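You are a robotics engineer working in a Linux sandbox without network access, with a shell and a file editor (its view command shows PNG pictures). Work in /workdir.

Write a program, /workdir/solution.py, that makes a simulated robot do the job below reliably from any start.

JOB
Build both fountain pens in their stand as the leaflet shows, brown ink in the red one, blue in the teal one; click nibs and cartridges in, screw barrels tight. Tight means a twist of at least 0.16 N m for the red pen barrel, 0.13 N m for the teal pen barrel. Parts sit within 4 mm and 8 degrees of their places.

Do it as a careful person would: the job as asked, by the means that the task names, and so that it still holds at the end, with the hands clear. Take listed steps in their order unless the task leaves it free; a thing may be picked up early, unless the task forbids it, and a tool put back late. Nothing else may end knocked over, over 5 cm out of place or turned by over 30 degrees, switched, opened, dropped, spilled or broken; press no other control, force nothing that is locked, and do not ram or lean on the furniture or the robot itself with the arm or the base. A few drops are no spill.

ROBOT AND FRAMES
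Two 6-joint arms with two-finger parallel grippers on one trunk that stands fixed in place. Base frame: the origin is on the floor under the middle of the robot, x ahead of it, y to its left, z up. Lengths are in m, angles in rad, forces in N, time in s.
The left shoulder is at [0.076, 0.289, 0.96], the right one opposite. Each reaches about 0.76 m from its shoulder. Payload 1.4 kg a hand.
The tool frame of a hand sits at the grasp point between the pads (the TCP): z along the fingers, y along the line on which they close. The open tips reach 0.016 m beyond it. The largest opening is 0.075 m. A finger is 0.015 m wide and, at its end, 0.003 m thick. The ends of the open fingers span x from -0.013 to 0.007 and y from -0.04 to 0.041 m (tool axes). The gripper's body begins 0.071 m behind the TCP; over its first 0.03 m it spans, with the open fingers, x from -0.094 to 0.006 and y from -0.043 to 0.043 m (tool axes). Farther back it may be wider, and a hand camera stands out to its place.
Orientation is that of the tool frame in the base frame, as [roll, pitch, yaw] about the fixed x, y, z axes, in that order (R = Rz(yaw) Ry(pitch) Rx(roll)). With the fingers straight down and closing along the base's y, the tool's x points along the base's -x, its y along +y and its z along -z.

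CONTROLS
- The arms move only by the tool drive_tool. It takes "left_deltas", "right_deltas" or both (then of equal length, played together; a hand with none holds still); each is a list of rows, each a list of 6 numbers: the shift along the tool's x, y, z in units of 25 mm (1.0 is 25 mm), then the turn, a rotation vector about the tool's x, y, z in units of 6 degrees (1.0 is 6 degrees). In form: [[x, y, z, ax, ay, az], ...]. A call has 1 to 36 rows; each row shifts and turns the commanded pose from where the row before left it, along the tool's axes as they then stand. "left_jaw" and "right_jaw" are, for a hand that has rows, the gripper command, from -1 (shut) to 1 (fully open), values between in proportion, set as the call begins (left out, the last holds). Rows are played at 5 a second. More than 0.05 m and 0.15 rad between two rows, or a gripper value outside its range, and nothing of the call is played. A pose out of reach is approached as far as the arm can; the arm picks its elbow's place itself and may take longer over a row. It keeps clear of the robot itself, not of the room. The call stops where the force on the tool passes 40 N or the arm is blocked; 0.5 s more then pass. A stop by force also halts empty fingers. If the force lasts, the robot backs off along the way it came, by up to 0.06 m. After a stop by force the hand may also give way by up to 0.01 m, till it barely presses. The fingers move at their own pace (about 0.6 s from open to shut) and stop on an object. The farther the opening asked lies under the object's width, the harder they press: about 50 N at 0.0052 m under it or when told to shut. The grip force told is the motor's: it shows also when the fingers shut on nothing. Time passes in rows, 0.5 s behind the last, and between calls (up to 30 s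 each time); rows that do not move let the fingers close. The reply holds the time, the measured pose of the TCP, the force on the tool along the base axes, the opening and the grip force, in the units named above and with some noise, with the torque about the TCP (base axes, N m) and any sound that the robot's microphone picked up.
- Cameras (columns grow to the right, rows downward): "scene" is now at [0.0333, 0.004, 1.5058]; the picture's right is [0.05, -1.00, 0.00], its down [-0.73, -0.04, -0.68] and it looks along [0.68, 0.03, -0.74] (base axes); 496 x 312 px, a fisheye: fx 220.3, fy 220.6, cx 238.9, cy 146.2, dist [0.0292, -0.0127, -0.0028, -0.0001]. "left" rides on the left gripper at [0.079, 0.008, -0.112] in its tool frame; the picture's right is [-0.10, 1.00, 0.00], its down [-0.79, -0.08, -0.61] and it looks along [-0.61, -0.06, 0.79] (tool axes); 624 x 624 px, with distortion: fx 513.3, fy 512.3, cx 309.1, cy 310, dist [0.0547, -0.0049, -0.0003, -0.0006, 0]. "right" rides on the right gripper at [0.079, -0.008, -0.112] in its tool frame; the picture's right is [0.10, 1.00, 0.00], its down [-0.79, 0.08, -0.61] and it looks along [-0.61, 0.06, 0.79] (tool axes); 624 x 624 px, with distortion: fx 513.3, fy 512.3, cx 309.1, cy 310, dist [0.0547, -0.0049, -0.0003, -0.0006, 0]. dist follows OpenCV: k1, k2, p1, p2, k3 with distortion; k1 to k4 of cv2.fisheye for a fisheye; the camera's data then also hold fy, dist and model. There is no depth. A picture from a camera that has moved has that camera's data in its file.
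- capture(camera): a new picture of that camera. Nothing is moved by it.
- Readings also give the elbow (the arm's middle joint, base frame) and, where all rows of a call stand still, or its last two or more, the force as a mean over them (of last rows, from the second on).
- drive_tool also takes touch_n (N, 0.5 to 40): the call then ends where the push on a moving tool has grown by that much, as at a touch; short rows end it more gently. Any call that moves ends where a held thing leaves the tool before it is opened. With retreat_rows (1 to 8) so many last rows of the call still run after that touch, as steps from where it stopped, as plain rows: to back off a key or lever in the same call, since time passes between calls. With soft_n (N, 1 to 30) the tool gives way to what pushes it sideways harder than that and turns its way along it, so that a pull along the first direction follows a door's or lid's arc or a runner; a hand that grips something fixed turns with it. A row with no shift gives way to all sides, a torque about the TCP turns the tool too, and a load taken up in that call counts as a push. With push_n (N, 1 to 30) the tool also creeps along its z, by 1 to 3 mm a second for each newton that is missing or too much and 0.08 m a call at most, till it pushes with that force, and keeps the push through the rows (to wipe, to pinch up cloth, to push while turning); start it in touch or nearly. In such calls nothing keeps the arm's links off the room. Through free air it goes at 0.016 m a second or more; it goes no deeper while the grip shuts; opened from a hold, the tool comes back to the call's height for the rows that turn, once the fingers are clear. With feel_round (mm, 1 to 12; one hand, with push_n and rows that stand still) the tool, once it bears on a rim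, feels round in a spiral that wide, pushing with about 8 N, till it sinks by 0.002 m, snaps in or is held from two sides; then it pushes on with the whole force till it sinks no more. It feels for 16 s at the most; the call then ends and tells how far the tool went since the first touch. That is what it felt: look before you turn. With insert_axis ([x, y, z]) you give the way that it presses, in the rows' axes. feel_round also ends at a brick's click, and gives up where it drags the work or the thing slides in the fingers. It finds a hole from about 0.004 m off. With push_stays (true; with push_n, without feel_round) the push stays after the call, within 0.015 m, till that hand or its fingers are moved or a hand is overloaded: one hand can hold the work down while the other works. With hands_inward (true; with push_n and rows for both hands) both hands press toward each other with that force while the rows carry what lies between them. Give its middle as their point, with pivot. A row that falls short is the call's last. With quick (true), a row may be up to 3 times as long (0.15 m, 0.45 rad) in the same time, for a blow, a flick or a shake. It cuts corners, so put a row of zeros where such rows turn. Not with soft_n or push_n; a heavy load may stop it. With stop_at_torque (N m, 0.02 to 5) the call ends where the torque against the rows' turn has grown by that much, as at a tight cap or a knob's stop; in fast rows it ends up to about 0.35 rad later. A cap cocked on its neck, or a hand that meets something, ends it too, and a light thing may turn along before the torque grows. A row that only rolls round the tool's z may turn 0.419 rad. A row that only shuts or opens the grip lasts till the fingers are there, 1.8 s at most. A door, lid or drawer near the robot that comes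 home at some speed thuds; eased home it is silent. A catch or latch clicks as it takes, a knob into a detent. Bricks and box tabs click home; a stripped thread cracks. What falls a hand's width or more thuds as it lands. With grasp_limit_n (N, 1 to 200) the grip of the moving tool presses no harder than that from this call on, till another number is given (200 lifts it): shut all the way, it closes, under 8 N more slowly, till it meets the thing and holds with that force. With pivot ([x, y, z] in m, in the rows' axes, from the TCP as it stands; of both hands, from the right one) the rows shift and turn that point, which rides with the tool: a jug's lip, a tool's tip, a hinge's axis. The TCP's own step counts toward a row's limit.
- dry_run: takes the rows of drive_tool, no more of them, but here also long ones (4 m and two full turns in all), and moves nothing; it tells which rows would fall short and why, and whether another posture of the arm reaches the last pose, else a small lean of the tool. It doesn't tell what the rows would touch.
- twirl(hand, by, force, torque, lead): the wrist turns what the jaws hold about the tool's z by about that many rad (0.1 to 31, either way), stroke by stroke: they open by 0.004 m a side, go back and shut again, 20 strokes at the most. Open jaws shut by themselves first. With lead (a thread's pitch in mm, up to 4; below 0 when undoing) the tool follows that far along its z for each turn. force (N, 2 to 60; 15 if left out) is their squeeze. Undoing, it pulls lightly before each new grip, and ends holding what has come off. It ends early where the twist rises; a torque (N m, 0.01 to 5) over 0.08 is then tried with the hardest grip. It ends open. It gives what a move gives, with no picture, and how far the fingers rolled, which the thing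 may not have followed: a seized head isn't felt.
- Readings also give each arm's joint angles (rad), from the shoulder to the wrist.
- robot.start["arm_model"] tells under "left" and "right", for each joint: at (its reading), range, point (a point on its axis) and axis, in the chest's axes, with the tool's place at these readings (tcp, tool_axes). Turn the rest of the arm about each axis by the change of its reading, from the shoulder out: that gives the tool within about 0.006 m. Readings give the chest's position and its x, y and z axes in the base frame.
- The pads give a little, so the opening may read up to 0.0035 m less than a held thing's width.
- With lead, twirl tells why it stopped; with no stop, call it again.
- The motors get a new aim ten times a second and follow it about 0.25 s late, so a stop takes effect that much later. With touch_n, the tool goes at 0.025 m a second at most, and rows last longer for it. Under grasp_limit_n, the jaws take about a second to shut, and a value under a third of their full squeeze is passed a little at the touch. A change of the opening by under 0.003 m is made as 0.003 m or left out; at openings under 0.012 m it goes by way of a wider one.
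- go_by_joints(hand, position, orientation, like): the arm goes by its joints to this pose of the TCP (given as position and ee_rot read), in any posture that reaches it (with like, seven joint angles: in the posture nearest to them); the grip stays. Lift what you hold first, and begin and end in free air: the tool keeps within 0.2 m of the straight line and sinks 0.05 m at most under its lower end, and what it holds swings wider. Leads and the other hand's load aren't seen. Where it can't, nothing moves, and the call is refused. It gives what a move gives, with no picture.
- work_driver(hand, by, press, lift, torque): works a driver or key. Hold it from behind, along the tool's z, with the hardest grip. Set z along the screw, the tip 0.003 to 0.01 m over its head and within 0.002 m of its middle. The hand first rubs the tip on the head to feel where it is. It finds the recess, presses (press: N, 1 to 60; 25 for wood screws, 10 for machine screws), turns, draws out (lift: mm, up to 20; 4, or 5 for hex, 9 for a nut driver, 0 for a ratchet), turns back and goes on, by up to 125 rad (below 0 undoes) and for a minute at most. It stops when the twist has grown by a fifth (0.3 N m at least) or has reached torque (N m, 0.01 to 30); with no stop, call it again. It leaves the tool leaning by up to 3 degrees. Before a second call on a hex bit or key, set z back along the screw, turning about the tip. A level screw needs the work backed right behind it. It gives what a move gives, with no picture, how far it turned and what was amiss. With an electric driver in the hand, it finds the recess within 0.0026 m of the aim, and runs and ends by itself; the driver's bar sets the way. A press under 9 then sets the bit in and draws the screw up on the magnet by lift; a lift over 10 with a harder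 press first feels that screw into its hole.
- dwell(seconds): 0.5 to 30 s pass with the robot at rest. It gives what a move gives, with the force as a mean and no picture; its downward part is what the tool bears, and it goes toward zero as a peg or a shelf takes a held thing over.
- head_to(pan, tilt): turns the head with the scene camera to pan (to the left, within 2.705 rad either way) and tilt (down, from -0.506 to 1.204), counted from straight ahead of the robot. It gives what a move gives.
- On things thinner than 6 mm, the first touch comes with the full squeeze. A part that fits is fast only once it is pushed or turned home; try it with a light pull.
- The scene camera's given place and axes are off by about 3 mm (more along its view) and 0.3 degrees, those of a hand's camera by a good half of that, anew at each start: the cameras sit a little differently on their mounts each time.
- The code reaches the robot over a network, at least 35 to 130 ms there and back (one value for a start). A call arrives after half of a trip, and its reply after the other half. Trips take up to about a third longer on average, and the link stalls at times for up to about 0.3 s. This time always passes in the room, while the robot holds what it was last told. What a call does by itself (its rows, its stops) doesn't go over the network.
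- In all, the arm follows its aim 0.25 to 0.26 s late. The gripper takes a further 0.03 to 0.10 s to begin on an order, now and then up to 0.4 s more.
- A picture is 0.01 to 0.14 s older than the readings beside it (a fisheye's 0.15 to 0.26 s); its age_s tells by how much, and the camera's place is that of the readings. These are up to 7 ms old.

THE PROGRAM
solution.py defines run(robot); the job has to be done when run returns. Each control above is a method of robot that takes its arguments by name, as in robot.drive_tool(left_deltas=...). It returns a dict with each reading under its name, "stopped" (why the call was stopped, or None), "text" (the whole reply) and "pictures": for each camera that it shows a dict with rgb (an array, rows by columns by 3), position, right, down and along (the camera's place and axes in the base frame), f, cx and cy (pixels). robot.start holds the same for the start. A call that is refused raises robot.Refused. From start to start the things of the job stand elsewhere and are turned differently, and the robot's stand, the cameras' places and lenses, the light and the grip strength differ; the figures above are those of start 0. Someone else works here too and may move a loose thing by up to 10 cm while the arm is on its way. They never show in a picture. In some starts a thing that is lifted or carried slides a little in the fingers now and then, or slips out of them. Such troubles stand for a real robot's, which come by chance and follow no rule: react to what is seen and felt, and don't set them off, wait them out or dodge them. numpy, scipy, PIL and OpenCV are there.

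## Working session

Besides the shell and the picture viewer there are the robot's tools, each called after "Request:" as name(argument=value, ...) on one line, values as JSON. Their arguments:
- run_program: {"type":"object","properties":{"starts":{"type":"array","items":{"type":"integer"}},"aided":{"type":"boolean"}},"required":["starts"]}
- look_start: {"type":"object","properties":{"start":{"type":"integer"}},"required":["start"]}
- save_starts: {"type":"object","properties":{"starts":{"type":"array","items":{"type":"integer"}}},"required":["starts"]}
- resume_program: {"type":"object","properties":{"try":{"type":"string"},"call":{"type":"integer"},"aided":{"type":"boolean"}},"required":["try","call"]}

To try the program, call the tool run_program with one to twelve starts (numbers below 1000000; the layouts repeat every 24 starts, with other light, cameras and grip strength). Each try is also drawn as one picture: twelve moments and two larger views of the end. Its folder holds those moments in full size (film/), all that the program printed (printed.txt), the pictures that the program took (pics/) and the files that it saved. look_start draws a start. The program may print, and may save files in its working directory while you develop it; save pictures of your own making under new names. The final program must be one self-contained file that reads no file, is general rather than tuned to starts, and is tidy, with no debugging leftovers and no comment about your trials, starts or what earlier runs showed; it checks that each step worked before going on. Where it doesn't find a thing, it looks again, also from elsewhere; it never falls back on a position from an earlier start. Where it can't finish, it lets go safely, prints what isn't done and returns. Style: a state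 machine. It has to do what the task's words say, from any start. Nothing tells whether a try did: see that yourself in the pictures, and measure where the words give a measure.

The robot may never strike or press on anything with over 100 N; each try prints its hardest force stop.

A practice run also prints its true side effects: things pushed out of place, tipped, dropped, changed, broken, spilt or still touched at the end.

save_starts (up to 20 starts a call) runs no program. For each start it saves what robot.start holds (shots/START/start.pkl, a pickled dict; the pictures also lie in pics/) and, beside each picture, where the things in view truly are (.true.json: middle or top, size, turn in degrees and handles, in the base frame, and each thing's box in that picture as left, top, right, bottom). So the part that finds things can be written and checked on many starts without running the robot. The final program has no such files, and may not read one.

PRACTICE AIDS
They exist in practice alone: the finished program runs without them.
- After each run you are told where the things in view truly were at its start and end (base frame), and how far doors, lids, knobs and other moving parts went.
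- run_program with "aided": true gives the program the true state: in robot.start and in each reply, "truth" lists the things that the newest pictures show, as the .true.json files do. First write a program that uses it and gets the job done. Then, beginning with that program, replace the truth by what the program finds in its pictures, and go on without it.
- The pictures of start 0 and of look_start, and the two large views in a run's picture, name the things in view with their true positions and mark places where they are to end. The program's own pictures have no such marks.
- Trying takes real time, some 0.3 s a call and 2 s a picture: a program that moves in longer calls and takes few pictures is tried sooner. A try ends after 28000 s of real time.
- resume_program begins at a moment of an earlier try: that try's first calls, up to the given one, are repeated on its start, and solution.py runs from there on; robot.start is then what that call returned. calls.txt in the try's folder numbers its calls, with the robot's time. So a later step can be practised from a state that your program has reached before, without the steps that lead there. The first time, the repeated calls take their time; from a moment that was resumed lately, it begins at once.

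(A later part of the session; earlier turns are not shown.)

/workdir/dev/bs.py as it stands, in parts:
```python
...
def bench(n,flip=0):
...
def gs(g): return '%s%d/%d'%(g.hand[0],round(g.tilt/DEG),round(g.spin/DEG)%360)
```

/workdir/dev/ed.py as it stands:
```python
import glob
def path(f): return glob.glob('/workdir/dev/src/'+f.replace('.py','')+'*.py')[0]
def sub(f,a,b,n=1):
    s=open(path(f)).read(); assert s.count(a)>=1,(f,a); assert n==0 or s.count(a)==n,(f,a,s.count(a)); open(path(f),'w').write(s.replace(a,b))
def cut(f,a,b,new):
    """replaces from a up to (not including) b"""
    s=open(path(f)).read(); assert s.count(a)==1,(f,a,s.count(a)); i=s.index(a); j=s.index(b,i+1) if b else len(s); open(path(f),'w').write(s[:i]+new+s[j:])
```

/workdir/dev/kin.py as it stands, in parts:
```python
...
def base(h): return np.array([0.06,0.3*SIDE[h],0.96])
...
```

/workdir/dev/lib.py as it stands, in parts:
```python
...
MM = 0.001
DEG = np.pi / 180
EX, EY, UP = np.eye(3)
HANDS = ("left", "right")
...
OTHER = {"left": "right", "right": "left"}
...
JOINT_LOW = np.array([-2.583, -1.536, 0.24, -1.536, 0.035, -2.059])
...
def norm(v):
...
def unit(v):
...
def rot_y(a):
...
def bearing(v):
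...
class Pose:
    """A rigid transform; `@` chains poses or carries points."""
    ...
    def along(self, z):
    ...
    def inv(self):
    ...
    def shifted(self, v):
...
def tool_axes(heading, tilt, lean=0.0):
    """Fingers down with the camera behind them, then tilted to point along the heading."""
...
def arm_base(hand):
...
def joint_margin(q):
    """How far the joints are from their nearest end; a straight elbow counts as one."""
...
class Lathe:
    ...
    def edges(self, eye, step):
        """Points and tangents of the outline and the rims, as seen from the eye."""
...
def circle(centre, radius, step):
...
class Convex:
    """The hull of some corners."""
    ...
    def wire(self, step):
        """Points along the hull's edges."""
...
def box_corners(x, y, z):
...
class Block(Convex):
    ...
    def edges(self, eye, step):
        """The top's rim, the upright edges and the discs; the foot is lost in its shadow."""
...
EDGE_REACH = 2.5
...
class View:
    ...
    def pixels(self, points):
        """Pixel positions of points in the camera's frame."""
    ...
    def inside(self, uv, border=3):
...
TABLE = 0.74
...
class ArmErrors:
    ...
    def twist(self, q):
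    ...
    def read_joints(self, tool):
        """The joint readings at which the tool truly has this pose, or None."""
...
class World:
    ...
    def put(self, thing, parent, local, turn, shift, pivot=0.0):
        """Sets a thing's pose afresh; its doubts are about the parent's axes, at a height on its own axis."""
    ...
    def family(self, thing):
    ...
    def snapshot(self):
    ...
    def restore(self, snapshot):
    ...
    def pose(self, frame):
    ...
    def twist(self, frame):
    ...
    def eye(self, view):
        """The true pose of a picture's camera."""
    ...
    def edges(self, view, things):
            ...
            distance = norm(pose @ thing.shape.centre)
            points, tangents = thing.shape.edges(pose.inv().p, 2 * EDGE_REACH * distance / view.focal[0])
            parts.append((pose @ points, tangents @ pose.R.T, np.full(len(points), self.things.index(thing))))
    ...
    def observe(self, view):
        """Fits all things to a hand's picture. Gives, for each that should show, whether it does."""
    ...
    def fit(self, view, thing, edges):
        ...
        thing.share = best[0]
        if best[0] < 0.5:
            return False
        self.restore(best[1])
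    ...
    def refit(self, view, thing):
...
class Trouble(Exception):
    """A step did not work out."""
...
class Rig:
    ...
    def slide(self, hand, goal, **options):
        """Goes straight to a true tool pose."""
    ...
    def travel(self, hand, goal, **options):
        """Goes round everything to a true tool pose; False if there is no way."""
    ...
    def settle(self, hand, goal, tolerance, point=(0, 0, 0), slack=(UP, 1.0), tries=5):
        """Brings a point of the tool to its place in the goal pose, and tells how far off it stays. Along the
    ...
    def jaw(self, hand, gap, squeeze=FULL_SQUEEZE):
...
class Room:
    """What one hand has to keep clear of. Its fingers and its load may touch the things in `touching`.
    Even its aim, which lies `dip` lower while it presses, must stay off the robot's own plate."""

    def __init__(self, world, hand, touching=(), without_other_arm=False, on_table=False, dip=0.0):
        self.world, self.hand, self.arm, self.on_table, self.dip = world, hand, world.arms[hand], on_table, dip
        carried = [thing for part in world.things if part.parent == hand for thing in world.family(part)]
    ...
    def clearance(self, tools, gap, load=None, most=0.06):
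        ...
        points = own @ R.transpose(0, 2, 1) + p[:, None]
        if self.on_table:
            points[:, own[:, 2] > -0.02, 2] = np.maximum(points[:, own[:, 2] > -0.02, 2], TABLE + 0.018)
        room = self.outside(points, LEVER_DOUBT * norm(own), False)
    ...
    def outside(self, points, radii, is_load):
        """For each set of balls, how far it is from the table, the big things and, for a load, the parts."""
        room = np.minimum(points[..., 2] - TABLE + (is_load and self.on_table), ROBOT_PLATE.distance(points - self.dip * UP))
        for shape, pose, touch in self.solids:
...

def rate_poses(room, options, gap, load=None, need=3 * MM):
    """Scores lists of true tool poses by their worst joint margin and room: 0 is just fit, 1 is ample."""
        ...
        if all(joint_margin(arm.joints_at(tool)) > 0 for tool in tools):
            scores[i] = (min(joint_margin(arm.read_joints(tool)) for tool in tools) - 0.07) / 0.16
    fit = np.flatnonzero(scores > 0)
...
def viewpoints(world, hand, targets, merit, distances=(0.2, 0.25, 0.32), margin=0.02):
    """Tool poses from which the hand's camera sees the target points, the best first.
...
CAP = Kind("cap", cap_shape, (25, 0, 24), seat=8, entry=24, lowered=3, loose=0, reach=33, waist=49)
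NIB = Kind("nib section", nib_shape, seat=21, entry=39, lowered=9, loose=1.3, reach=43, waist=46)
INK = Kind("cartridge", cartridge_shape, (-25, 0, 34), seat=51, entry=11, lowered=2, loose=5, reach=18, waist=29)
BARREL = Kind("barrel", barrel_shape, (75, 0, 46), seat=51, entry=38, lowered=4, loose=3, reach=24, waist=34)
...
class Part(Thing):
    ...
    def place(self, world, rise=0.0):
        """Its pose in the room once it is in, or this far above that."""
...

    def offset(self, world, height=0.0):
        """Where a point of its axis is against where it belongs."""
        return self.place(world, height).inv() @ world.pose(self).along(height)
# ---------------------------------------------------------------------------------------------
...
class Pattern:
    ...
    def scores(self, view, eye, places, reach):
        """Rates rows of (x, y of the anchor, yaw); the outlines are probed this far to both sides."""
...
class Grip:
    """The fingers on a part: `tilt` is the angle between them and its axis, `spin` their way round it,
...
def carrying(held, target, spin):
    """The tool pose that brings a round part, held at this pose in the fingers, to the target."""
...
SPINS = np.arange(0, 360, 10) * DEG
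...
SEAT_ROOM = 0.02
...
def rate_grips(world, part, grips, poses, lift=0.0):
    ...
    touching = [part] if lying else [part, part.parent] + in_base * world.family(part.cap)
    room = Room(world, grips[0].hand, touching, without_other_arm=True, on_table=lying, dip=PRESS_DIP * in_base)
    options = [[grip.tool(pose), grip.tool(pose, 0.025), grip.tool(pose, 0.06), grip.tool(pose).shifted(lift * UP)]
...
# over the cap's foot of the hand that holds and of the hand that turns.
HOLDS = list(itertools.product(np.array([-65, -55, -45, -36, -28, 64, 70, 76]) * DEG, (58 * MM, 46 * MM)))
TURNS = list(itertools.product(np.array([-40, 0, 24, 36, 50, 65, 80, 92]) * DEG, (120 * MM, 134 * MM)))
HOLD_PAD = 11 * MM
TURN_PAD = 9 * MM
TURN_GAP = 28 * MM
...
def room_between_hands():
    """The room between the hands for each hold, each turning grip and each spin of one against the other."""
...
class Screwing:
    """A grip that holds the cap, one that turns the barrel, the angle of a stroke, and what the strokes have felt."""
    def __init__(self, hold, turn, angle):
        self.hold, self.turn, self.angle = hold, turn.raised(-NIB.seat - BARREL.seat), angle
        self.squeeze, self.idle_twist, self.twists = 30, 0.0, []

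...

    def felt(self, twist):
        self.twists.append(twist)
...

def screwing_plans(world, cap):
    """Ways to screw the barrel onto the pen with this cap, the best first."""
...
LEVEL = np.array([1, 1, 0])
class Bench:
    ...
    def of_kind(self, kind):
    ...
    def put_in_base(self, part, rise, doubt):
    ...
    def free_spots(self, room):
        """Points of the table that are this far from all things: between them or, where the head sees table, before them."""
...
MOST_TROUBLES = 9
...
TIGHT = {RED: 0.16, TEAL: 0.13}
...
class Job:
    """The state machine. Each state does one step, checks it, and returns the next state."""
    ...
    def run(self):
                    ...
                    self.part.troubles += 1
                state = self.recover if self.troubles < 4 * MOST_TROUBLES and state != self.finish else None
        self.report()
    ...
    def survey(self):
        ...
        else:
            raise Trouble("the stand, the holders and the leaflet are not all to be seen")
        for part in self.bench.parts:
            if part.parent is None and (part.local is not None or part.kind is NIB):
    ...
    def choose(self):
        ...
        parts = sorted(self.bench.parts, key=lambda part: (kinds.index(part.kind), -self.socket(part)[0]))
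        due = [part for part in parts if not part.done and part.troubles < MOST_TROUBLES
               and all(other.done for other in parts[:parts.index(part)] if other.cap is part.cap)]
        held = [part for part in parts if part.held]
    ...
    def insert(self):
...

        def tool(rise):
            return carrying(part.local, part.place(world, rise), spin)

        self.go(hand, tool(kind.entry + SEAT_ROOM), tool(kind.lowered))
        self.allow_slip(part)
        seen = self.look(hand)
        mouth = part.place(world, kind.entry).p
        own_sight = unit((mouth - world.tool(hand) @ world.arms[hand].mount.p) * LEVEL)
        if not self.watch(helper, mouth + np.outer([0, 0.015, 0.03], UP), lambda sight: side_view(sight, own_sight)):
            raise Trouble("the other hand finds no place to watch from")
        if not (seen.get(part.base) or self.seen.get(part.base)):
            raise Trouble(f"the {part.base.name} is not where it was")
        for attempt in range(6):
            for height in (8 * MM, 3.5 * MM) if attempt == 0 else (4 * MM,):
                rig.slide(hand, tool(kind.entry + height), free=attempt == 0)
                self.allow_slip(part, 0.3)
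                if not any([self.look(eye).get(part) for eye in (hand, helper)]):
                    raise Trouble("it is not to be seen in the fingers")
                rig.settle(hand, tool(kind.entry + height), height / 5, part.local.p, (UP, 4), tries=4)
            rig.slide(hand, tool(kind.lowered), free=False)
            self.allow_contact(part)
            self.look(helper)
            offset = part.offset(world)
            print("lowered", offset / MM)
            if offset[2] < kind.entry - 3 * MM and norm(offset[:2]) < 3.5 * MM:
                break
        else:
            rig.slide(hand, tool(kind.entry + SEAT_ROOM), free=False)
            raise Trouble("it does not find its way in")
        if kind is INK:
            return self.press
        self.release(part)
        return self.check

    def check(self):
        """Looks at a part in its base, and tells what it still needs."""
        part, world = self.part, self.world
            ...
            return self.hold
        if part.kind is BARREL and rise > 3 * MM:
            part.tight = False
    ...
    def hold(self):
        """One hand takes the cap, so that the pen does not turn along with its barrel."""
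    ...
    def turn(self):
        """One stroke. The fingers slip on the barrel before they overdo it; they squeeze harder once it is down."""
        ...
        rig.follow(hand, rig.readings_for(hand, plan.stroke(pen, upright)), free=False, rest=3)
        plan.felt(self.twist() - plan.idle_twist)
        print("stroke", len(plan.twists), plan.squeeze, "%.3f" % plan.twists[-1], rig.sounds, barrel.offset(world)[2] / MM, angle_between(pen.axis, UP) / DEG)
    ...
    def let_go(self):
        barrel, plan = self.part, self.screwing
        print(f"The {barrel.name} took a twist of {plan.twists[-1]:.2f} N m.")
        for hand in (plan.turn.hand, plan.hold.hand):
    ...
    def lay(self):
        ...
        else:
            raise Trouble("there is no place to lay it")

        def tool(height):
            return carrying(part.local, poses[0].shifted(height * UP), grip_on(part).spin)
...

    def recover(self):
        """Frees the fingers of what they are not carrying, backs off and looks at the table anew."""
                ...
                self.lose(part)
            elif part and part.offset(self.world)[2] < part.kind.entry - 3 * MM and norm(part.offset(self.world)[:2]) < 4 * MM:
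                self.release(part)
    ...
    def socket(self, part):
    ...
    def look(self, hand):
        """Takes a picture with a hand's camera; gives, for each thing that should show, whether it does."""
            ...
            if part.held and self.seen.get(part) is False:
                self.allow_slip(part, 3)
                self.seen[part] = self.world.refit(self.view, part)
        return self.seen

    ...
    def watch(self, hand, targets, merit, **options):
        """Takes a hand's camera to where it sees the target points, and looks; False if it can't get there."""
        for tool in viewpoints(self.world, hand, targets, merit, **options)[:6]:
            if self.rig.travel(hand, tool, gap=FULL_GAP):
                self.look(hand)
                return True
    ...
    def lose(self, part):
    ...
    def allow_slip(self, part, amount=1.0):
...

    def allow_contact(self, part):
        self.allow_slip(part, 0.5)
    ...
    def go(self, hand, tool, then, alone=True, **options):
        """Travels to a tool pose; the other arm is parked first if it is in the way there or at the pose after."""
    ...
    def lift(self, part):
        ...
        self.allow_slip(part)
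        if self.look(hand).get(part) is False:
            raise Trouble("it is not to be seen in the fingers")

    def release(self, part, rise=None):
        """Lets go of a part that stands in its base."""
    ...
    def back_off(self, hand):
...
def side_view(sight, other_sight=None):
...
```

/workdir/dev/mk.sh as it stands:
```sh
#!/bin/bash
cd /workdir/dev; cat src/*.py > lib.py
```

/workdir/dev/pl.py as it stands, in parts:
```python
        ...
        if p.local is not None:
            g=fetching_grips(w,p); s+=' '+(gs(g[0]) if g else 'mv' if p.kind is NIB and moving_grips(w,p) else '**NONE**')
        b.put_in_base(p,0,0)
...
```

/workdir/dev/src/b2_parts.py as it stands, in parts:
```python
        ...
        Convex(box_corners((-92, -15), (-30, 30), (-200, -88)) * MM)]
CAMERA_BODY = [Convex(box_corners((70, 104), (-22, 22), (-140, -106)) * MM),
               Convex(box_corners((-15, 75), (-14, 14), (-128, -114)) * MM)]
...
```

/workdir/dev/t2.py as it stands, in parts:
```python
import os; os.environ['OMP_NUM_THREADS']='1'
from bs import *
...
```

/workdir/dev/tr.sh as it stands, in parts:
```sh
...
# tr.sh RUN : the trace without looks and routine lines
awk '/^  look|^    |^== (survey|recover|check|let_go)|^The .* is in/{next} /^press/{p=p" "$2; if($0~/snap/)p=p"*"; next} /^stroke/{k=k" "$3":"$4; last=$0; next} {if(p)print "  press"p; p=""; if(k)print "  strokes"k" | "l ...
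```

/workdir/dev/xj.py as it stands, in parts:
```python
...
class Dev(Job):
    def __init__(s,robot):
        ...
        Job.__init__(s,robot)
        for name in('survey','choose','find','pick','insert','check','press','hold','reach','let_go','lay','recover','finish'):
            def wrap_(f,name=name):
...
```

```bash
cd /workdir/dev; cat top.py | head -30; python - <<'E'
from bs import *
w,b,T=bench(13)
for k,t in T.items():
    if 'nib' in k or 'holder' in k or 'stand' in k or 'leaf' in k: print(k,t['centre'],t['yaw'])
import cv2,glob
from mont import mont
f=sorted(glob.glob('/workdir/shots/13/pics/*.png')); print(f)
ims=[cv2.imread(x) for x in f]
mont([cv2.resize(i,None,fx=2,fy=2) if i.shape[0]<400 else i[::-1,::-1] for i in ims if i.shape[0]<400],1,1.0)
E
```

```text
from bs import *
import sys
def draw(w,b,title,S=420):
    im=np.full((int(.75*S),int(1.0*S),3),255,np.uint8)
    px=lambda P:np.c_[(.5-np.atleast_2d(P)[:,1])*S,(.9-np.atleast_2d(P)[:,0])*S].round().astype(np.int32)
    for sh,P in [(t.shape,w.pose(t)) for t in w.things]+w.scenery:
        if isinstance(sh,Convex): cv2.polylines(im,[cv2.convexHull(px(P@sh.corners))],True,(80,80,80),1)
    for p in b.parts:
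        if p.local is None: continue
        P=w.pose(p); c=(0,0,255) if p.colour in(RED,BROWN) else (180,160,0)
        if is_lying(P):
            cv2.line(im,tuple(px(P.p)[0]),tuple(px(P.along(.04))[0]),(0,0,0),2); cv2.line(im,tuple(px(P.along(.04))[0]),tuple(px(P.along(.062))[0]),c,5)
        else: cv2.circle(im,tuple(px(P.p)[0]),3,c,-1)
    for h in HANDS: cv2.circle(im,tuple(px(arm_base(h))[0]),int(.5*S),(200,200,255),1)
    cv2.putText(im,title,(3,18),0,.6,(0,0,0),1); cv2.rectangle(im,(0,0),im.shape[1::-1],(0,0,0),1); return im
if __name__=='__main__':
    ims=[]
    for n in map(int,sys.argv[1:]):
        w,b,T=bench(n); ims.append(draw(w,b,str(n)))
    while len(ims)%4: ims.append(ims[0]*0)
    cv2.imwrite('m.png',np.vstack([np.hstack(ims[i:i+4]) for i in range(0,len(ims),4)]))
pen stand [0.483, -0.077, 0.756] -21.0
red nib section [0.635, -0.209, 0.748] -7.0
teal nib section [0.542, 0.049, 0.748] 98.0
pen part holderR [0.523, -0.216, 0.772] 7.0
pen part holderL [0.525, 0.178, 0.772] -20.0
pen leaflet [np.float64(0.7681880098055685), np.float64(-0.018532590648326852), np.float64(0.74)] -91.4
['/workdir/shots/13/pics/000_left.png', '/workdir/shots/13/pics/000_right.png', '/workdir/shots/13/pics/000_scene.png']
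```

```bash
cd /workdir/dev; python top.py 13 5 10 12 16 19 23 17
```

```text
(no output)
```

View /workdir/dev/m.png

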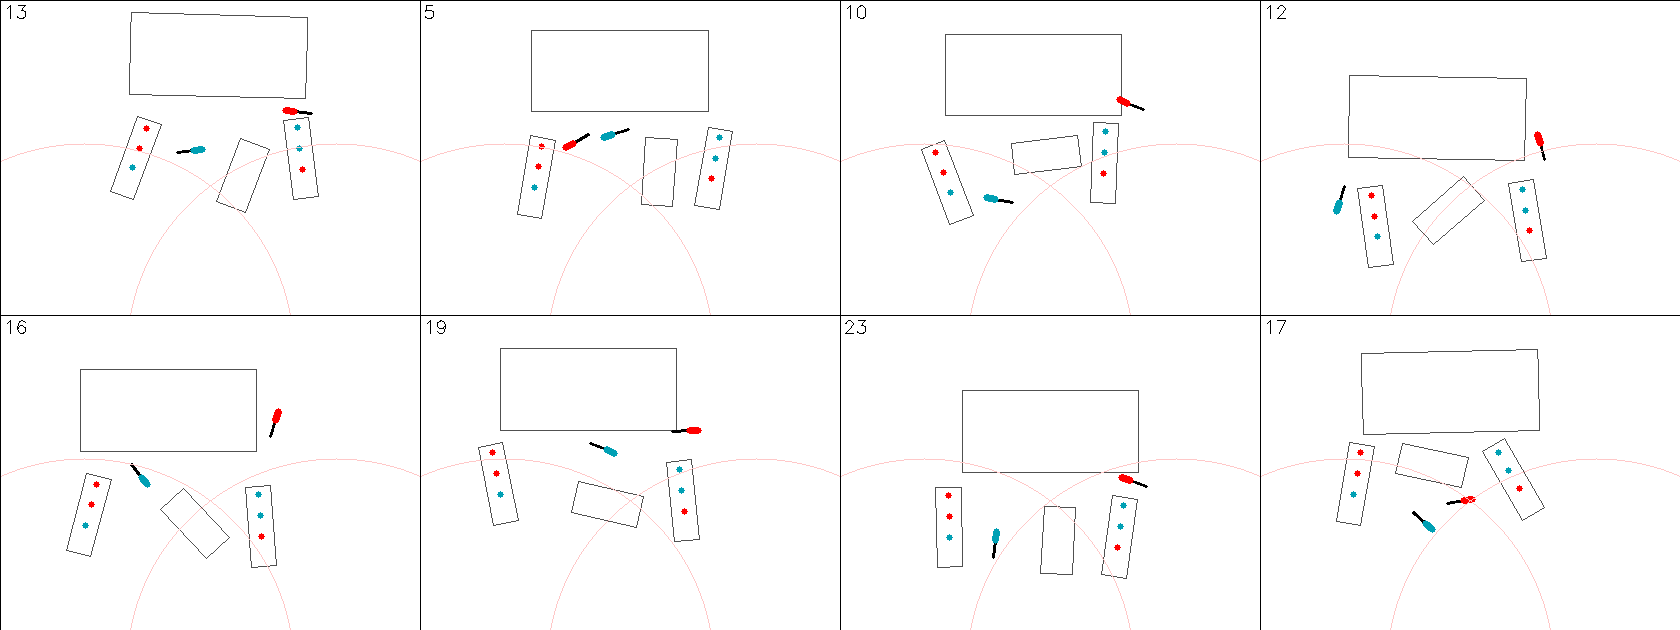

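```bash
cd /workdir/dev; cp -r src src_021; python - <<'E'
from ed import *
# vision
sub('d_world','''            points, tangents = thing.shape.edges(pose.inv().p, 2 * EDGE_REACH * distance / view.focal[0])''',
'''            spacing = 3.3 if isinstance(thing.shape, Lathe) else 5
            points, tangents = thing.shape.edges(pose.inv().p, spacing * distance / view.focal[0])''')
sub('d_world','''        if best[0] < 0.5:
            return False''','''        # What lies in the shade between a camera's own fingers is easily mistaken.
        if best[0] < (0.66 if thing.parent == view.camera else 0.5):
            return False''')
# planning
sub('f1','''without_other_arm=False, on_table=False, dip=0.0):
        self.world, self.hand, self.arm, self.on_table, self.dip = world, hand, world.arms[hand], on_table, dip''',
'''without_other_arm=False, floor=None, dip=0.0):
        self.world, self.hand, self.arm, self.floor, self.dip = world, hand, world.arms[hand], floor, dip''')
sub('f1','''    """What one hand has to keep clear of. Its fingers and its load may touch the things in `touching`.
    Even its aim''','''    """What one hand has to keep clear of. Its fingers and its load may touch the things in `touching`, and come
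    down to a `floor`. Even its aim''')
sub('f1','''        if self.on_table:
            points[:, own[:, 2] > -0.02, 2] = np.maximum(points[:, own[:, 2] > -0.02, 2], TABLE + 0.018)''',
'''        if self.floor:
            points[:, own[:, 2] > -0.02, 2] = np.maximum(points[:, own[:, 2] > -0.02, 2], self.floor + 0.018)''')
sub('f1','''TABLE + (is_load and self.on_table),''','''TABLE,''')
sub('f1','''            scores[i] = (min(joint_margin(arm.read_joints(tool)) for tool in tools) - 0.07) / 0.16''',
'''            scores[i] = min(ease(arm.read_joints(tool)) for tool in tools)''')
sub('f1','''def rate_poses(''','''def ease(q):
    """Scores joint angles by their margin, and by how much farther the elbow could still stretch."""
    return -1.0 if q is None else min((joint_margin(q) - 0.07) / 0.16, (65 * (q[2] - JOINT_LOW[2]) ** 2 - 3) / 12)


def rate_poses(''')
sub('h_grips','''on_table=lying, dip''','''floor=floor, dip''')
sub('h_grips','''    room = Room(world, grips[0].hand, touching,''','''    floor = poses[0].along(part.kind.waist)[2] - part.shape.radius if lying else None
    room = Room(world, grips[0].hand, touching,''')
sub('h_grips','''[-65, -55, -45, -36, -28, 64, 70, 76]) * DEG, (58 * MM, 46 * MM)''','''[-65, -55, -45, -36, -28, -22, 56, 64, 70, 76]) * DEG, (58 * MM, 46 * MM)''')
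sub('h_grips','''[-40, 0, 24, 36, 50, 65, 80, 92]''','''[-40, 0, 24, 36, 50, 58, 65, 72, 80, 92, 100]''')
cut('h_grips','''    def felt(self, twist):''','''def screwing_plans''','''    def felt(self, twist, needed):
        """Notes a stroke's twist; if the fingers slipped too soon, they squeeze harder next time."""
        self.twists.append(twist)
        if 0.1 < twist < 1.6 * needed:
            self.squeeze += 5

    def is_tight(self, needed):
        """Two of the last strokes well over the twist that is needed or, if the fingers give no more, all four."""
        last = sorted(([0] * 4 + self.twists)[-4:])
        return last[2] > 1.5 * needed or (self.squeeze > 65 and last[0] > 1.1 * needed)


''')
sub('h_grips','self.squeeze, self.idle_twist, self.twists = 30, 0.0, []','self.squeeze, self.idle_twist, self.twists = 28, 0.0, []')
sub('j_job','plan.felt(self.twist() - plan.idle_twist)','plan.felt(self.twist() - plan.idle_twist, TIGHT[barrel.colour])')
sub('j_job','took a twist of {plan.twists[-1]:.2f}','took a twist of {max(plan.twists):.2f}')
sub('f2','''    def offset(self, world, height=0.0):
        """Where a point of its axis is against where it belongs."""
        return self.place(world, height).inv() @ world.pose(self).along(height)''','''    def offset(self, world):
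        """Where its foot is against where it belongs."""
        return self.place(world).inv() @ world.pose(self).p

    def has_entered(self, world):
        offset = self.offset(world)
        return offset[2] < self.kind.entry - 2.2 * MM and norm(offset[:2]) < 5 * MM''')
# job
cut('j_job','''        def tool(rise):
            return carrying(part.local, part.place(world, rise), spin)''','''        if kind is INK:
            return self.press''','''        def tool(rise):
            lifted = 0 if kind is CAP else part.cap.offset(world)[2]
            return carrying(part.local, part.place(world, rise - lifted), spin)

        self.go(hand, tool(kind.entry + SEAT_ROOM), tool(kind.lowered))
        self.allow_slip(part)
        seen = self.look(hand)
        mouth = part.place(world, kind.entry).p
        own_sight = unit((mouth - world.tool(hand) @ world.arms[hand].mount.p) * LEVEL)
        targets = np.array([mouth, world.pose(part).p, world.pose(part).along(kind.reach - 10 * MM)])
        if not self.watch(helper, targets, lambda sight: side_view(sight, own_sight)):
            raise Trouble("the other hand finds no place to watch from")
        if not (seen.get(part.base) or self.seen.get(part.base)):
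            raise Trouble(f"the {part.base.name} is not where it was")
        for attempt in range(5):
            for height in (7 * MM, 3.5 * MM):
                rig.slide(hand, tool(kind.entry + height), free=attempt == 0)
                self.allow_slip(part, 0.3)
                if attempt:
                    self.allow_sway(part, DEG, lift=4 * MM)
                self.look(hand)
                if not self.look(helper).get(part):
                    raise Trouble("it is not to be seen in the fingers")
                if part.has_entered(world):
                    break
                rig.settle(hand, tool(kind.entry + height), height / 5, part.local.p, (UP, 4), tries=4)
            rig.slide(hand, tool(kind.lowered), free=False)
            self.allow_contact(part)
            self.allow_sway(part, 2.5 * DEG)
            self.look(helper)
            print("lowered", part.offset(world) / MM, self.seen.get(part), self.seen.get(part.base))
            if part.has_entered(world):
                break
        else:
            raise Trouble("it does not find its way in")
''')
sub('j_job','''            elif part and part.offset(self.world)[2] < part.kind.entry - 3 * MM and norm(part.offset(self.world)[:2]) < 4 * MM:''','''            elif part and part.has_entered(self.world):''')
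sub('j_job','''    def allow_contact(self, part):''','''    def allow_sway(self, part, tilt, lift=0.1 * MM):
        """A part may have tilted the pen that it goes into, or drawn it up in its socket."""
        if part.kind is not CAP:
            self.world.put(part.cap, part.cap.base, part.cap.seat, tilt * LEVEL, 0.3 * MM * LEVEL + lift * UP, 12 * MM)

    def allow_contact(self, part):''')
sub('j_job','''                self.allow_slip(part, 3)
                self.seen[part] = self.world.refit(self.view, part)
''','''                before = self.world.snapshot()
                self.allow_slip(part, 3)
                self.seen[part] = self.world.refit(self.view, part)
                if not self.seen[part]:
                    self.world.restore(before)
''')
sub('j_job','''        if self.look(hand).get(part) is False:
            raise Trouble("it is not to be seen in the fingers")

    def release''','''        self.look(hand)

    def release''')
sub('j_job','''        seen = self.look(hand)
        if not (seen.get(part) or seen.get(block)):''','''        if not any(map(self.look(hand).get, world.family(block))):''')
sub('j_job','''        """Takes a hand's camera to where it sees the target points, and looks; False if it can't get there."""
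        for tool in viewpoints(self.world, hand, targets, merit, **options)[:6]:''','''        """Takes a hand's camera to where it sees the target points, and looks; False if it can't get there.
        After troubles it tries other places."""
        whim = 0.3 * min(2, int(self.part.troubles)) * self.world.random.normal(size=3)
        for tool in viewpoints(self.world, hand, targets, lambda sight: merit(sight) + whim @ sight, **options)[:6]:''')
sub('j_job','''        else:
            raise Trouble("the stand, the holders and the leaflet are not all to be seen")''','''        if self.bench.overview is None:
            raise Trouble("the stand, the holders and the leaflet are not all to be seen")''')
sub('j_job','''                state = self.recover if self.troubles < 4 * MOST_TROUBLES and state != self.finish else None''',
'''                state = None if state == self.finish else self.recover if self.troubles < 4 * MOST_TROUBLES else self.finish''')
sub('j_job','''        due = [part for part in parts if not part.done and part.troubles < MOST_TROUBLES
''','''        due = [part for part in parts if not part.done and max(part.troubles, self.troubles / 3) < MOST_TROUBLES
''')
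sub('j_job','if part.kind is BARREL and rise > 3 * MM:','if part.kind is BARREL and rise > 2.6 * MM:')
E
./mk.sh; cat > t3.py <<'E'
from st import *
import sys
# for helper looks at held parts: sample count, seen, error of the foot against the base (truth)
for run in sys.argv[1:]:
    out={}
    for n in count(run):
        w,b,v=state(run,n); p=b.part
        if p is None or not p.held or p.kind is not NIB or norm(p.offset(w)[:2])>.015: continue
        ne=len(w.edges(v,[p])); s=w.observe(v); t=truth(run,n,p.name); c=truth(run,n,p.base.name)
        e=(w.pose(p).along(.031)-w.pose(p.base).along(.03)-(t[0]-c[0]))*1000
        out.setdefault(p.name,[]).append('%d%s:%d/%d(%.0f)'%(n,'o' if v.camera==p.parent else 'H',ne,100*getattr(p,'share',0),norm(e)))
    for k,x in out.items(): print(run[4:],k[:4],' '.join(x))
E
python t3.py 021_start21 021_start0 021_start14 021_start2
```

```text
start21 red  31o:101/60(1) 32H:24/66(3) 33o:98/54(2) 34H:30/53(2) 35o:100/59(0) 36H:29/51(1) 37H:21/66(3)
start21 teal 54o:95/44(4) 55H:26/73(2) 56o:87/44(1) 57H:22/84(0) 58o:87/48(1) 59H:17/59(1) 60H:24/90(2) 61o:86/47(4) 62H:27/22(5) 63H:23/73(1)
start0 red  37o:110/74(1) 38H:19/100(1) 39o:109/71(1) 40H:19/100(1) 41o:109/70(1) 42H:18/89(1) 43H:7/0(1)
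start0 teal 54o:109/76(1) 55H:16/100(1) 56o:114/74(1) 57H:16/100(1) 58o:117/72(2) 59H:16/88(1) 60H:6/0(1)
start14 red  37o:91/53(1) 38H:25/41(4) 39o:96/56(0) 40H:24/39(3) 41o:93/57(1) 42H:24/87(1) 43H:10/0(2)
start14 teal 60o:92/73(1) 61H:65/58(2) 62o:91/63(1) 63H:64/74(0) 64o:90/66(2) 65H:57/73(1) 66H:38/75(2) 67o:89/68(1) 68H:61/77(2) 69H:39/82(3) 70o:90/66(1) 71H:58/73(1) 72H:44/80(1)
start2 red  32o:73/50(4) 33H:68/29(4) 34o:92/47(1) 35H:69/82(1) 36o:88/48(0) 37H:65/77(1) 38H:45/77(1)
start2 teal 49o:92/53(6) 50H:80/23(9) 51o:99/61(0) 52H:72/70(2) 53o:97/61(0) 54H:71/81(0) 55H:58/84(2)
```

```bash
cd /workdir/dev; cat >> st.py <<'E'
class Replay(Job):
    def __init__(s,w,b,v):
        s.world=w; s.bench=b; s.part=b.part; s.last_seen={}
        s.rig=type('R',(),dict(gap=lambda _,h:w.arms[h].gap,picture=lambda _,h:v))()
def relook(run,n):
    w,b,v=state(run,n); j=Replay(w,b,v); return w,b,v,j.look(v.camera)
E
cat > t3.py <<'E'
from st import *
import sys
from mont import mont
import zz
for run in sys.argv[1:]:
    out={}
    for n in count(run):
        w,b,v=state(run,n); p=b.part
        if p is None or not p.held or norm(p.offset(w)[:2])>.015 or v.camera==p.parent or p.offset(w)[2]<p.kind.entry+.001 or n>170: continue
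        if p.kind is INK: p.local=p.local@Pose(p=(0,0,-.003))
        ne=len(w.edges(v,[p])); s=Replay(w,b,v).look(v.camera); t=truth(run,n,p.name); c=truth(run,n,p.base.name if p.kind is not CAP else 'pen stand')
        e=(w.pose(p).along(p.shape.length/2)-w.pose(p.base).along(p.base.shape.length/2 if p.kind is not CAP else .016)-(t[0]-c[0]))*1000
        out.setdefault(p.name,[]).append('%d:%d/%d(%.0f)'%(n,ne,100*getattr(p,'share',0),norm(e)))
    for k,x in out.items(): print(run[4:],k[:8],' '.join(x[:7]))
E
python t3.py 021_start21 021_start0 021_start14 021_start2
```

```text
start21 red cap 6:48/91(1) 8:40/87(2) 10:41/97(1)
start21 teal cap 19:50/87(1) 21:39/87(2) 23:33/90(1)
start21 red nib  32:24/66(3) 34:30/53(2)
start21 teal nib 55:26/73(2) 57:22/84(0) 59:17/59(1)
start21 brown ca 73:25/75(1) 75:27/85(1) 80:22/83(4) 83:25/50(6) 86:25/72(10) 89:19/80(8) 92:19/70(8)
start0 red cap 6:45/93(1) 8:46/95(1) 10:37/100(0)
start0 teal cap 19:44/52(1) 21:35/88(0) 23:36/94(1)
start0 red nib  38:19/100(1) 40:19/100(1) 42:18/89(1)
start0 teal nib 55:16/100(1) 57:16/100(1) 59:16/88(1)
start0 brown ca 72:29/83(0) 74:30/93(1) 76:25/100(0) 79:22/76(5) 82:23/86(5) 83:22/94(4) 85:28/64(9)
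start14 red cap 6:40/85(1) 8:43/72(1) 10:39/87(1) 13:39/92(1) 16:40/90(1)
start14 teal cap 25:50/100(1) 27:37/94(0) 29:36/100(1)
start14 red nib  38:25/80(1) 40:24/85(0) 42:24/87(1)
start14 teal nib 61:65/58(2) 63:64/74(0) 65:57/73(1) 68:61/77(2) 71:58/73(1)
start14 brown ca 84:30/85(2) 86:27/74(1) 88:23/85(1) 91:21/80(3) 94:19/76(4) 97:21/75(4) 100:19/78(4)
start2 red cap 6:47/93(1) 8:46/100(2)
start2 teal cap 19:48/66(1) 21:43/79(0) 23:40/80(1)
start2 red nib  33:68/82(1) 35:69/82(1) 37:65/77(1)
start2 teal nib 50:80/71(1) 52:72/70(2)
start2 brown ca 67:27/80(1) 69:26/66(1) 71:21/90(1)
start2 blue car 80:31/62(3) 82:29/60(3) 84:27/70(3)
start2 red barr 93:39/100(1) 95:37/89(0) 97:36/72(2) 100:34/85(1) 103:37/75(2) 106:37/89(1)
start2 teal bar 143:38/89(1) 145:36/97(1) 147:35/73(1)
```

```bash
cd /workdir/dev; python - <<'E'
from ed import *
sub('j_job','''        else:
            raise Trouble("there is no place to lay it")
''','''        else:
            return self.set_down
''')
sub('j_job','''    def recover(self):''','''    def set_down(self):
        """Lets go of a part that can be neither put in nor laid level, just over a free spot."""
        part, hand = self.part, self.part.parent
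        part.troubles += 2
        for spot in self.bench.free_spots(0.03):
            R = tool_axes(bearing(spot - arm_base(hand)), 10 * DEG)
            ends = [R @ part.local.along(height) for height in (0, part.shape.length)]
            tool = Pose(R, spot + max(18 * MM, *(4 * MM - end[2] for end in ends)) * UP)
            if self.rig.travel(hand, tool.shifted(0.035 * UP)):
                self.rig.slide(hand, tool, free=False)
                self.rig.jaw(hand, TURN_GAP)
                self.lose(part)
                self.back_off(hand)
                return self.choose
        raise Trouble("there is no place to set it down")

    def recover(self):''')
E
sed -i "s/'lay','recover'/'lay','set_down','recover'/" xj.py; sed -i 's/|lay|hold/|lay|set_down|clear|hold/' tr.sh
./mk.sh; cat > pl2.py <<'E'
import os; os.environ['OMP_NUM_THREADS']='1'
from bs import *
import sys,time
t=time.time(); room_between_hands(); print('table %.0f s'%(time.time()-t))
for n in map(int,sys.argv[1:]):
    w,b,T=bench(n); s='%2d'%n
    order=sorted(b.parts,key=lambda p:((CAP,NIB,INK,BARREL).index(p.kind),-(b.stand.local@p.cap.seat.p)[0]))
    for p in order:
        b.put_in_base(p,0,0)
        if p.kind is BARREL:
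            g=screwing_plans(w,p.cap); s+=' | '+p.name[0]+' '+('%s h%d,%s h%d,%d(%d)'%(gs(g[0].hold),g[0].hold.height/MM,gs(g[0].turn),g[0].turn.height/MM,round(g[0].angle/DEG),len(g)) if g else '**NONE**')
    print(s,flush=True)
E
python pl2.py 0 17 11 15 22 2 & python pl2.py 3 9 12 14 20 23; wait
```

```text
table 8 s
 0 | r l-28/90 h58,r92/50 h62,30(15) | t r-36/270 h58,l80/350 h47,30(12)
table 9 s
 3 | t r-45/290 h58,l72/350 h47,60(20) | r l-36/90 h58,r80/90 h47,40(20)
17 | t **NONE** | r l70/310 h58,r65/100 h62,40(18)
 9 | t l-36/70 h58,r80/70 h62,70(20) | r r-36/300 h58,l80/10 h62,100(20)
no holder L
11 | t l70/270 h58,r65/80 h62,60(5) | r l70/270 h58,r50/90 h62,70(20)
15 | r l-36/90 h58,r80/70 h62,70(20) | t r-36/270 h58,l80/0 h62,50(20)
12 | r l-45/70 h58,r72/80 h47,70(20) | t l-36/60 h58,r80/80 h62,40(20)
22 | t l-36/100 h58,r80/100 h62,90(13) | r r-45/290 h58,l80/10 h62,80(20)
14 | r r-45/300 h58,l65/330 h47,60(20) | t r-55/300 h58,l50/320 h62,60(20)
 2 | r l-55/70 h58,r72/90 h47,100(20) | t l-55/60 h58,r58/110 h62,100(20)
20 | r r-36/270 h58,l72/350 h47,100(20) | t l-45/70 h58,r80/40 h47,50(20)
23 | r l-55/70 h58,r72/80 h47,90(20) | t l-55/70 h58,r50/110 h62,70(20)
```

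```bash
cd /workdir/dev; cat > t4.py <<'E'
import os; os.environ['OMP_NUM_THREADS']='1'
from bs import *
tab=room_between_hands()
print('turn tilts',[round(t/DEG) for t,h in TURNS[::2]])
for i,(t,h) in enumerate(HOLDS):
    if h<.05: continue
    row=[]
    for j in range(0,len(TURNS),2):
        ok=np.flatnonzero(np.maximum(tab[i,j,:19],tab[i,j+1,:19])>2*MM)
        row.append('%d-%d'%(ok[0],ok[-1]) if len(ok) else '-')
    print('%4d'%round(t/DEG),' '.join('%6s'%r for r in row))
w,b,T=bench(17)
for p in b.parts: b.put_in_base(p,0,0)
c=b.of_kind(CAP)[1]; pen=Pose(p=w.pose(c).p)
for h in HANDS:
    for nm,tb,pad in(('hold',HOLDS,HOLD_PAD),('turn',TURNS,TURN_PAD)):
        out=''
        for tilt,height in tb[::2]:
            grips=[Grip(h,tilt,sp,height,pad) for sp in SPINS]
            sc=rate_poses(Room(w,h,w.family(c),without_other_arm=True),[[g.tool(pen),g.tool(pen,.04)] for g in grips],TURN_GAP,[],need=MM)
            ok=[int(round(sp/DEG)) for sp,x in zip(SPINS,sc) if x>0]
            if ok: out+=' %d:%s'%(round(tilt/DEG),','.join(str(x//10) for x in ok))
        print('   ',h,nm,out)
E
python t4.py
```

```text
turn tilts [-40, 0, 24, 36, 50, 58, 65, 72, 80, 92, 100]
 -65   7-18   7-18   0-18   0-11   0-11   0-11   0-11   0-11   0-11   0-12   0-12
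 -55   8-18  15-18      -    0-1    0-6    0-7    0-8    0-9   0-10   0-11   0-11
 -45   8-18      -      -      -    0-0    0-3    0-5    0-8   0-10   0-10    0-9
 -36   8-18      -      -      -      -      -      -    0-9    0-9    0-9    0-8
 -28   9-18      -      -      -      -      -      -      -    2-8    0-7    0-7
 -22      -      -      -      -      -      -      -      -      -    0-5    0-2
  56      -      -      -      -      -      -      -      -      -      -      -
  64    0-5    0-0      -  18-18  16-18  15-18  15-18  15-18  15-18  15-18  15-18
  70    0-7    0-3  17-18  11-18  11-18  11-18  11-18  11-18  10-18  10-18  10-18
  76    0-9   0-10   0-18   9-18   9-18   9-18   9-18   9-18   9-18   9-18   9-18
    left hold  -28:8,9,10 -22:8,9,10 56:0,1,2,3,33,34,35 64:0,1,2,3,33,34,35 70:0,1,2,3,33,34,35
    left turn  -40:9,10,22 24:0,1,2,3,4,28,29,30,31,32,33,34,35 36:0,1,2,3,4,5,27,28,29,30,31,32,33,34,35 50:0,1,2,3,4,5,27,28,29,30,31,32,33,34,35 58:0,1,2,3,4,5,27,28,29,30,31,32,33,34,35 65:0,1,2,3,4,27,28,29,30,31,32,33,34,35 72:0,1,2,3,4,27,28,29,30,31,32,33,34,35 80:0,1,2,3,33,34,35
    right hold  56:0,1,2,3 64:0,1,2,3,35 70:0,1,2,3,35
    right turn  50:1,2,3,4,5,6,7 58:0,1,2,3,4,5,6,7,8 65:0,1,2,3,4 72:0,1,2,3,4,35 80:0,1,2,3,35 92:0,1,2,3,34,35
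```

```bash
cd /workdir/dev; cat > t4.py <<'E'
import os; os.environ['OMP_NUM_THREADS']='1'
import lib
from bs import *
lib.TURNS[:]=list(itertools.product(np.array([-40, 0, 10, 17, 24, 36, 50, 58, 65, 72, 80, 92]) * DEG, (120 * MM, 132 * MM, 140*MM)))
lib.HOLDS[:]=list(itertools.product(np.array([-65, -55, -45, -36, -28, 64, 68, 71]) * DEG, (59 * MM, 47 * MM)))
tab=room_between_hands()
print('turn tilts',[round(t/DEG) for t,h in TURNS[::3]])
for i,(t,h) in enumerate(HOLDS):
    if h<.05 or t<0: continue
    row=[]
    for j in range(0,len(TURNS),3):
        ok=np.flatnonzero(tab[i,j:j+3,:19].max(0)>2*MM)
        row.append('%d-%d'%(ok[0],ok[-1]) if len(ok) else '-')
    print('%4d'%round(t/DEG),' '.join('%6s'%r for r in row))
fc=Screwing.forearms_clear
for n in (17,0,11,15):
    w,b,T=bench(n)
    for p in b.parts: b.put_in_base(p,0,0)
    for c in b.of_kind(CAP):
        Screwing.forearms_clear=lambda *a:True; g0=screwing_plans(w,c); Screwing.forearms_clear=fc; g1=screwing_plans(w,c)
        for g in (g0,g1): print(n,c.name,' | '.join('%s h%d,%s h%d,%d'%(gs(x.hold),x.hold.height/MM,gs(x.turn),x.turn.height/MM,round(x.angle/DEG)) for x in g[:3]))
E
python t4.py
```

```text
turn tilts [-40, 0, 10, 17, 24, 36, 50, 58, 65, 72, 80, 92]
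  64    0-3    0-0      -      -      -  18-18  16-18  15-18  15-18  15-18  15-18  13-18
  68    0-6    0-2    0-1    0-0  18-18  16-18  12-18  11-18  11-18  11-18  11-18  10-18
  71    0-8    0-8    0-7   0-18  10-18  10-18  10-18  10-18  10-18  10-18  10-18  10-18
17 red cap l68/310 h59,r72/100 h68,30 | l68/310 h59,r72/100 h68,40 | l71/300 h59,r65/100 h68,60
17 red cap l68/310 h59,r72/100 h68,30 | l68/310 h59,r72/100 h68,40 | l71/300 h59,r65/100 h68,60
17 teal cap l-28/80 h47,r92/30 h60,30 | l-28/80 h47,r92/30 h47,20 | l-28/80 h59,r92/30 h68,30
17 teal cap l-28/80 h47,r92/30 h60,30 | l-28/80 h47,r92/30 h47,20 | l-28/80 h59,r92/30 h68,30
0 red cap l-28/90 h59,r92/40 h68,20 | l-36/90 h59,r80/50 h60,50 | l-36/90 h47,r92/50 h68,60
0 red cap l-28/90 h59,r92/40 h68,20 | l-36/90 h59,r80/50 h60,50 | l-36/90 h47,r92/50 h68,60
0 teal cap r-36/270 h59,l80/350 h60,30 | r-36/270 h59,l80/0 h60,40 | r-36/270 h59,l80/0 h60,50
0 teal cap r-36/270 h59,l80/350 h60,30 | r-36/270 h59,l80/0 h60,40 | r-36/270 h59,l80/0 h60,50
no holder L
11 red cap l68/270 h59,r72/70 h68,40 | l68/270 h59,r50/90 h68,30 | l68/280 h59,r72/70 h68,30
11 red cap l68/270 h59,r72/70 h68,40 | l68/270 h59,r50/90 h68,30 | l68/280 h59,r72/70 h68,30
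11 teal cap l71/270 h59,r65/80 h68,70 | l71/270 h59,r58/70 h68,60 | l71/270 h59,r58/70 h47,50
11 teal cap l71/270 h59,r65/80 h68,70 | l71/270 h59,r58/70 h68,60 | l71/270 h59,r58/70 h47,50
15 red cap l-36/90 h59,r80/40 h60,40 | l-36/90 h47,r80/40 h47,40 | l-45/90 h59,r65/90 h68,40
15 red cap l-36/90 h59,r80/40 h60,40 | l-36/90 h47,r80/40 h47,40 | l-45/90 h59,r65/90 h68,40
15 teal cap r-36/270 h59,l80/0 h60,50 | r-28/270 h59,l92/340 h68,30 | r-36/270 h59,l80/350 h47,40
15 teal cap r-36/270 h59,l80/0 h60,50 | r-28/270 h59,l92/340 h68,30 | r-36/270 h59,l80/350 h47,40
```

```bash
cd /workdir/dev; python - <<'E'
from ed import *
sub('b2','''CAMERA_BODY = [Convex(box_corners((70, 104), (-22, 22), (-140, -106)) * MM),''','''CAMERA_BODY = [Convex(Pose(rot_y(-38 * DEG), (87, 0, -122)) @ box_corners((-13, 13), (-21, 21), (-13, 13)) * MM),''')
sub('h_grips','''[-65, -55, -45, -36, -28, -22, 56, 64, 70, 76]) * DEG, (58 * MM, 46 * MM)''','''[-65, -55, -45, -36, -28, 64, 68, 71, 73]) * DEG, (59 * MM, 47 * MM)''')
sub('h_grips','''[-40, 0, 24, 36, 50, 58, 65, 72, 80, 92, 100]) * DEG, (120 * MM, 134 * MM)''','''[-40, 0, 15, 24, 36, 50, 58, 65, 72, 80, 92]) * DEG, (122 * MM, 136 * MM)''')
E
./mk.sh; python pl2.py 0 17 11 15 22 2 & python pl2.py 3 9 12 14 20 23; wait
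cat > t5.py <<'E'
from st import *
from mont import mont
ims=[]
for run in('021_start2','021_start0','021_start14'):
  for n in count(run)[::2]:
    w,b,v=state(run,n); o=OTHER[v.camera]; e=w.eye(v); q=e.inv()@(w.tool(o)@np.array([.087,0,-.122]))
    if q[2]<.05 or q[2]>.33: continue
    uv=v.pixels(q[None])[0]
    if not v.inside(uv,60) or len(ims)>=8 or (ims and last==(run,v.camera) and norm(q-lq)<.02): continue
    last=(run,v.camera); lq=q
    w.observe(v); e=w.eye(v)
    r=.045*v.focal[0]/q[2]; k=150/r; M=np.array([[-k,0,150+k*uv[0]],[0,-k,150+k*uv[1]]])
    im=cv2.warpAffine(np.clip(v.image[:,:,::-1]*1.3,0,255).astype(np.uint8),M,(300,300))
    for piece in CAMERA_BODY:
        for u in v.pixels(e.inv()@(w.tool(o)@piece.wire(2*MM)))@M[:,:2].T+M[:,2]: cv2.circle(im,tuple(map(int,u)),1,(0,255,0),-1)
    ims.append(im)
print(len(ims)); mont(ims,4)
E
python t5.py
```

```text
table 7 s
 0 | r l-28/90 h59,r80/90 h64,80(20) | t r-36/270 h59,l80/0 h64,40(20)
table 7 s
 3 | t r-45/290 h59,l72/0 h49,70(20) | r r68/90 h59,l50/290 h64,40(20)
17 | t l71/330 h59,r80/100 h64,30(6) | r l71/310 h59,r65/100 h64,40(20)
 9 | t l-36/80 h59,r80/100 h64,100(20) | r r-36/300 h59,l80/10 h64,100(20)
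no holder L
11 | t l71/270 h59,r65/80 h64,60(11) | r l71/270 h59,r50/90 h64,60(20)
15 | r l-36/90 h59,r80/70 h64,70(20) | t r71/90 h59,l65/340 h64,70(20)
12 | r l-55/80 h59,r50/110 h64,100(20) | t l-36/60 h59,r80/80 h64,50(20)
22 | t l-36/100 h59,r80/100 h64,90(20) | r r-45/290 h59,l80/20 h64,80(20)
14 | r r-45/300 h59,l65/340 h49,80(20) | t r-55/300 h59,l50/0 h64,100(20)
 2 | r l-55/70 h59,r50/100 h64,100(20) | t l-55/60 h59,r50/110 h49,100(20)
20 | r r-28/290 h47,l80/0 h49,100(20) | t l-45/70 h59,r58/100 h64,60(20)
23 | r l-55/70 h59,r50/100 h64,100(20) | t l-55/70 h59,r50/100 h64,100(20)
8
```

View /workdir/dev/m.png

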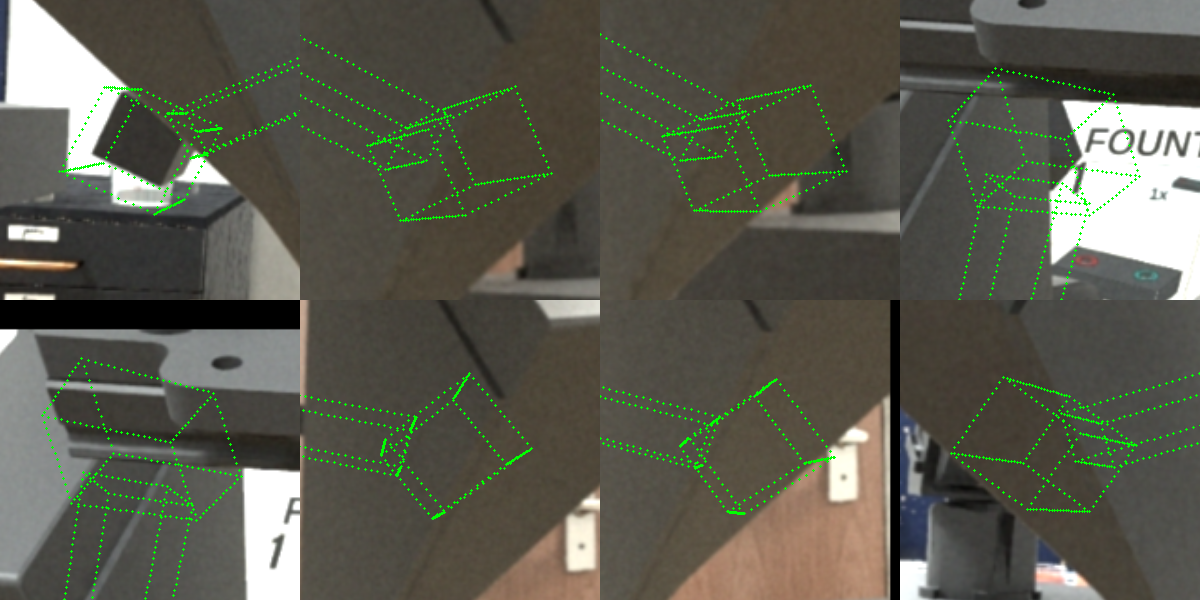

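```bash
cd /workdir/dev; cat bj.sh; ./bj.sh
```

```text
#!/bin/bash
cd /workdir/dev; ./mk.sh; cat lib.py xj.py "$@" log.py > ../solution.py; python3 -m py_compile ../solution.py; rm -rf ../__pycache__
```

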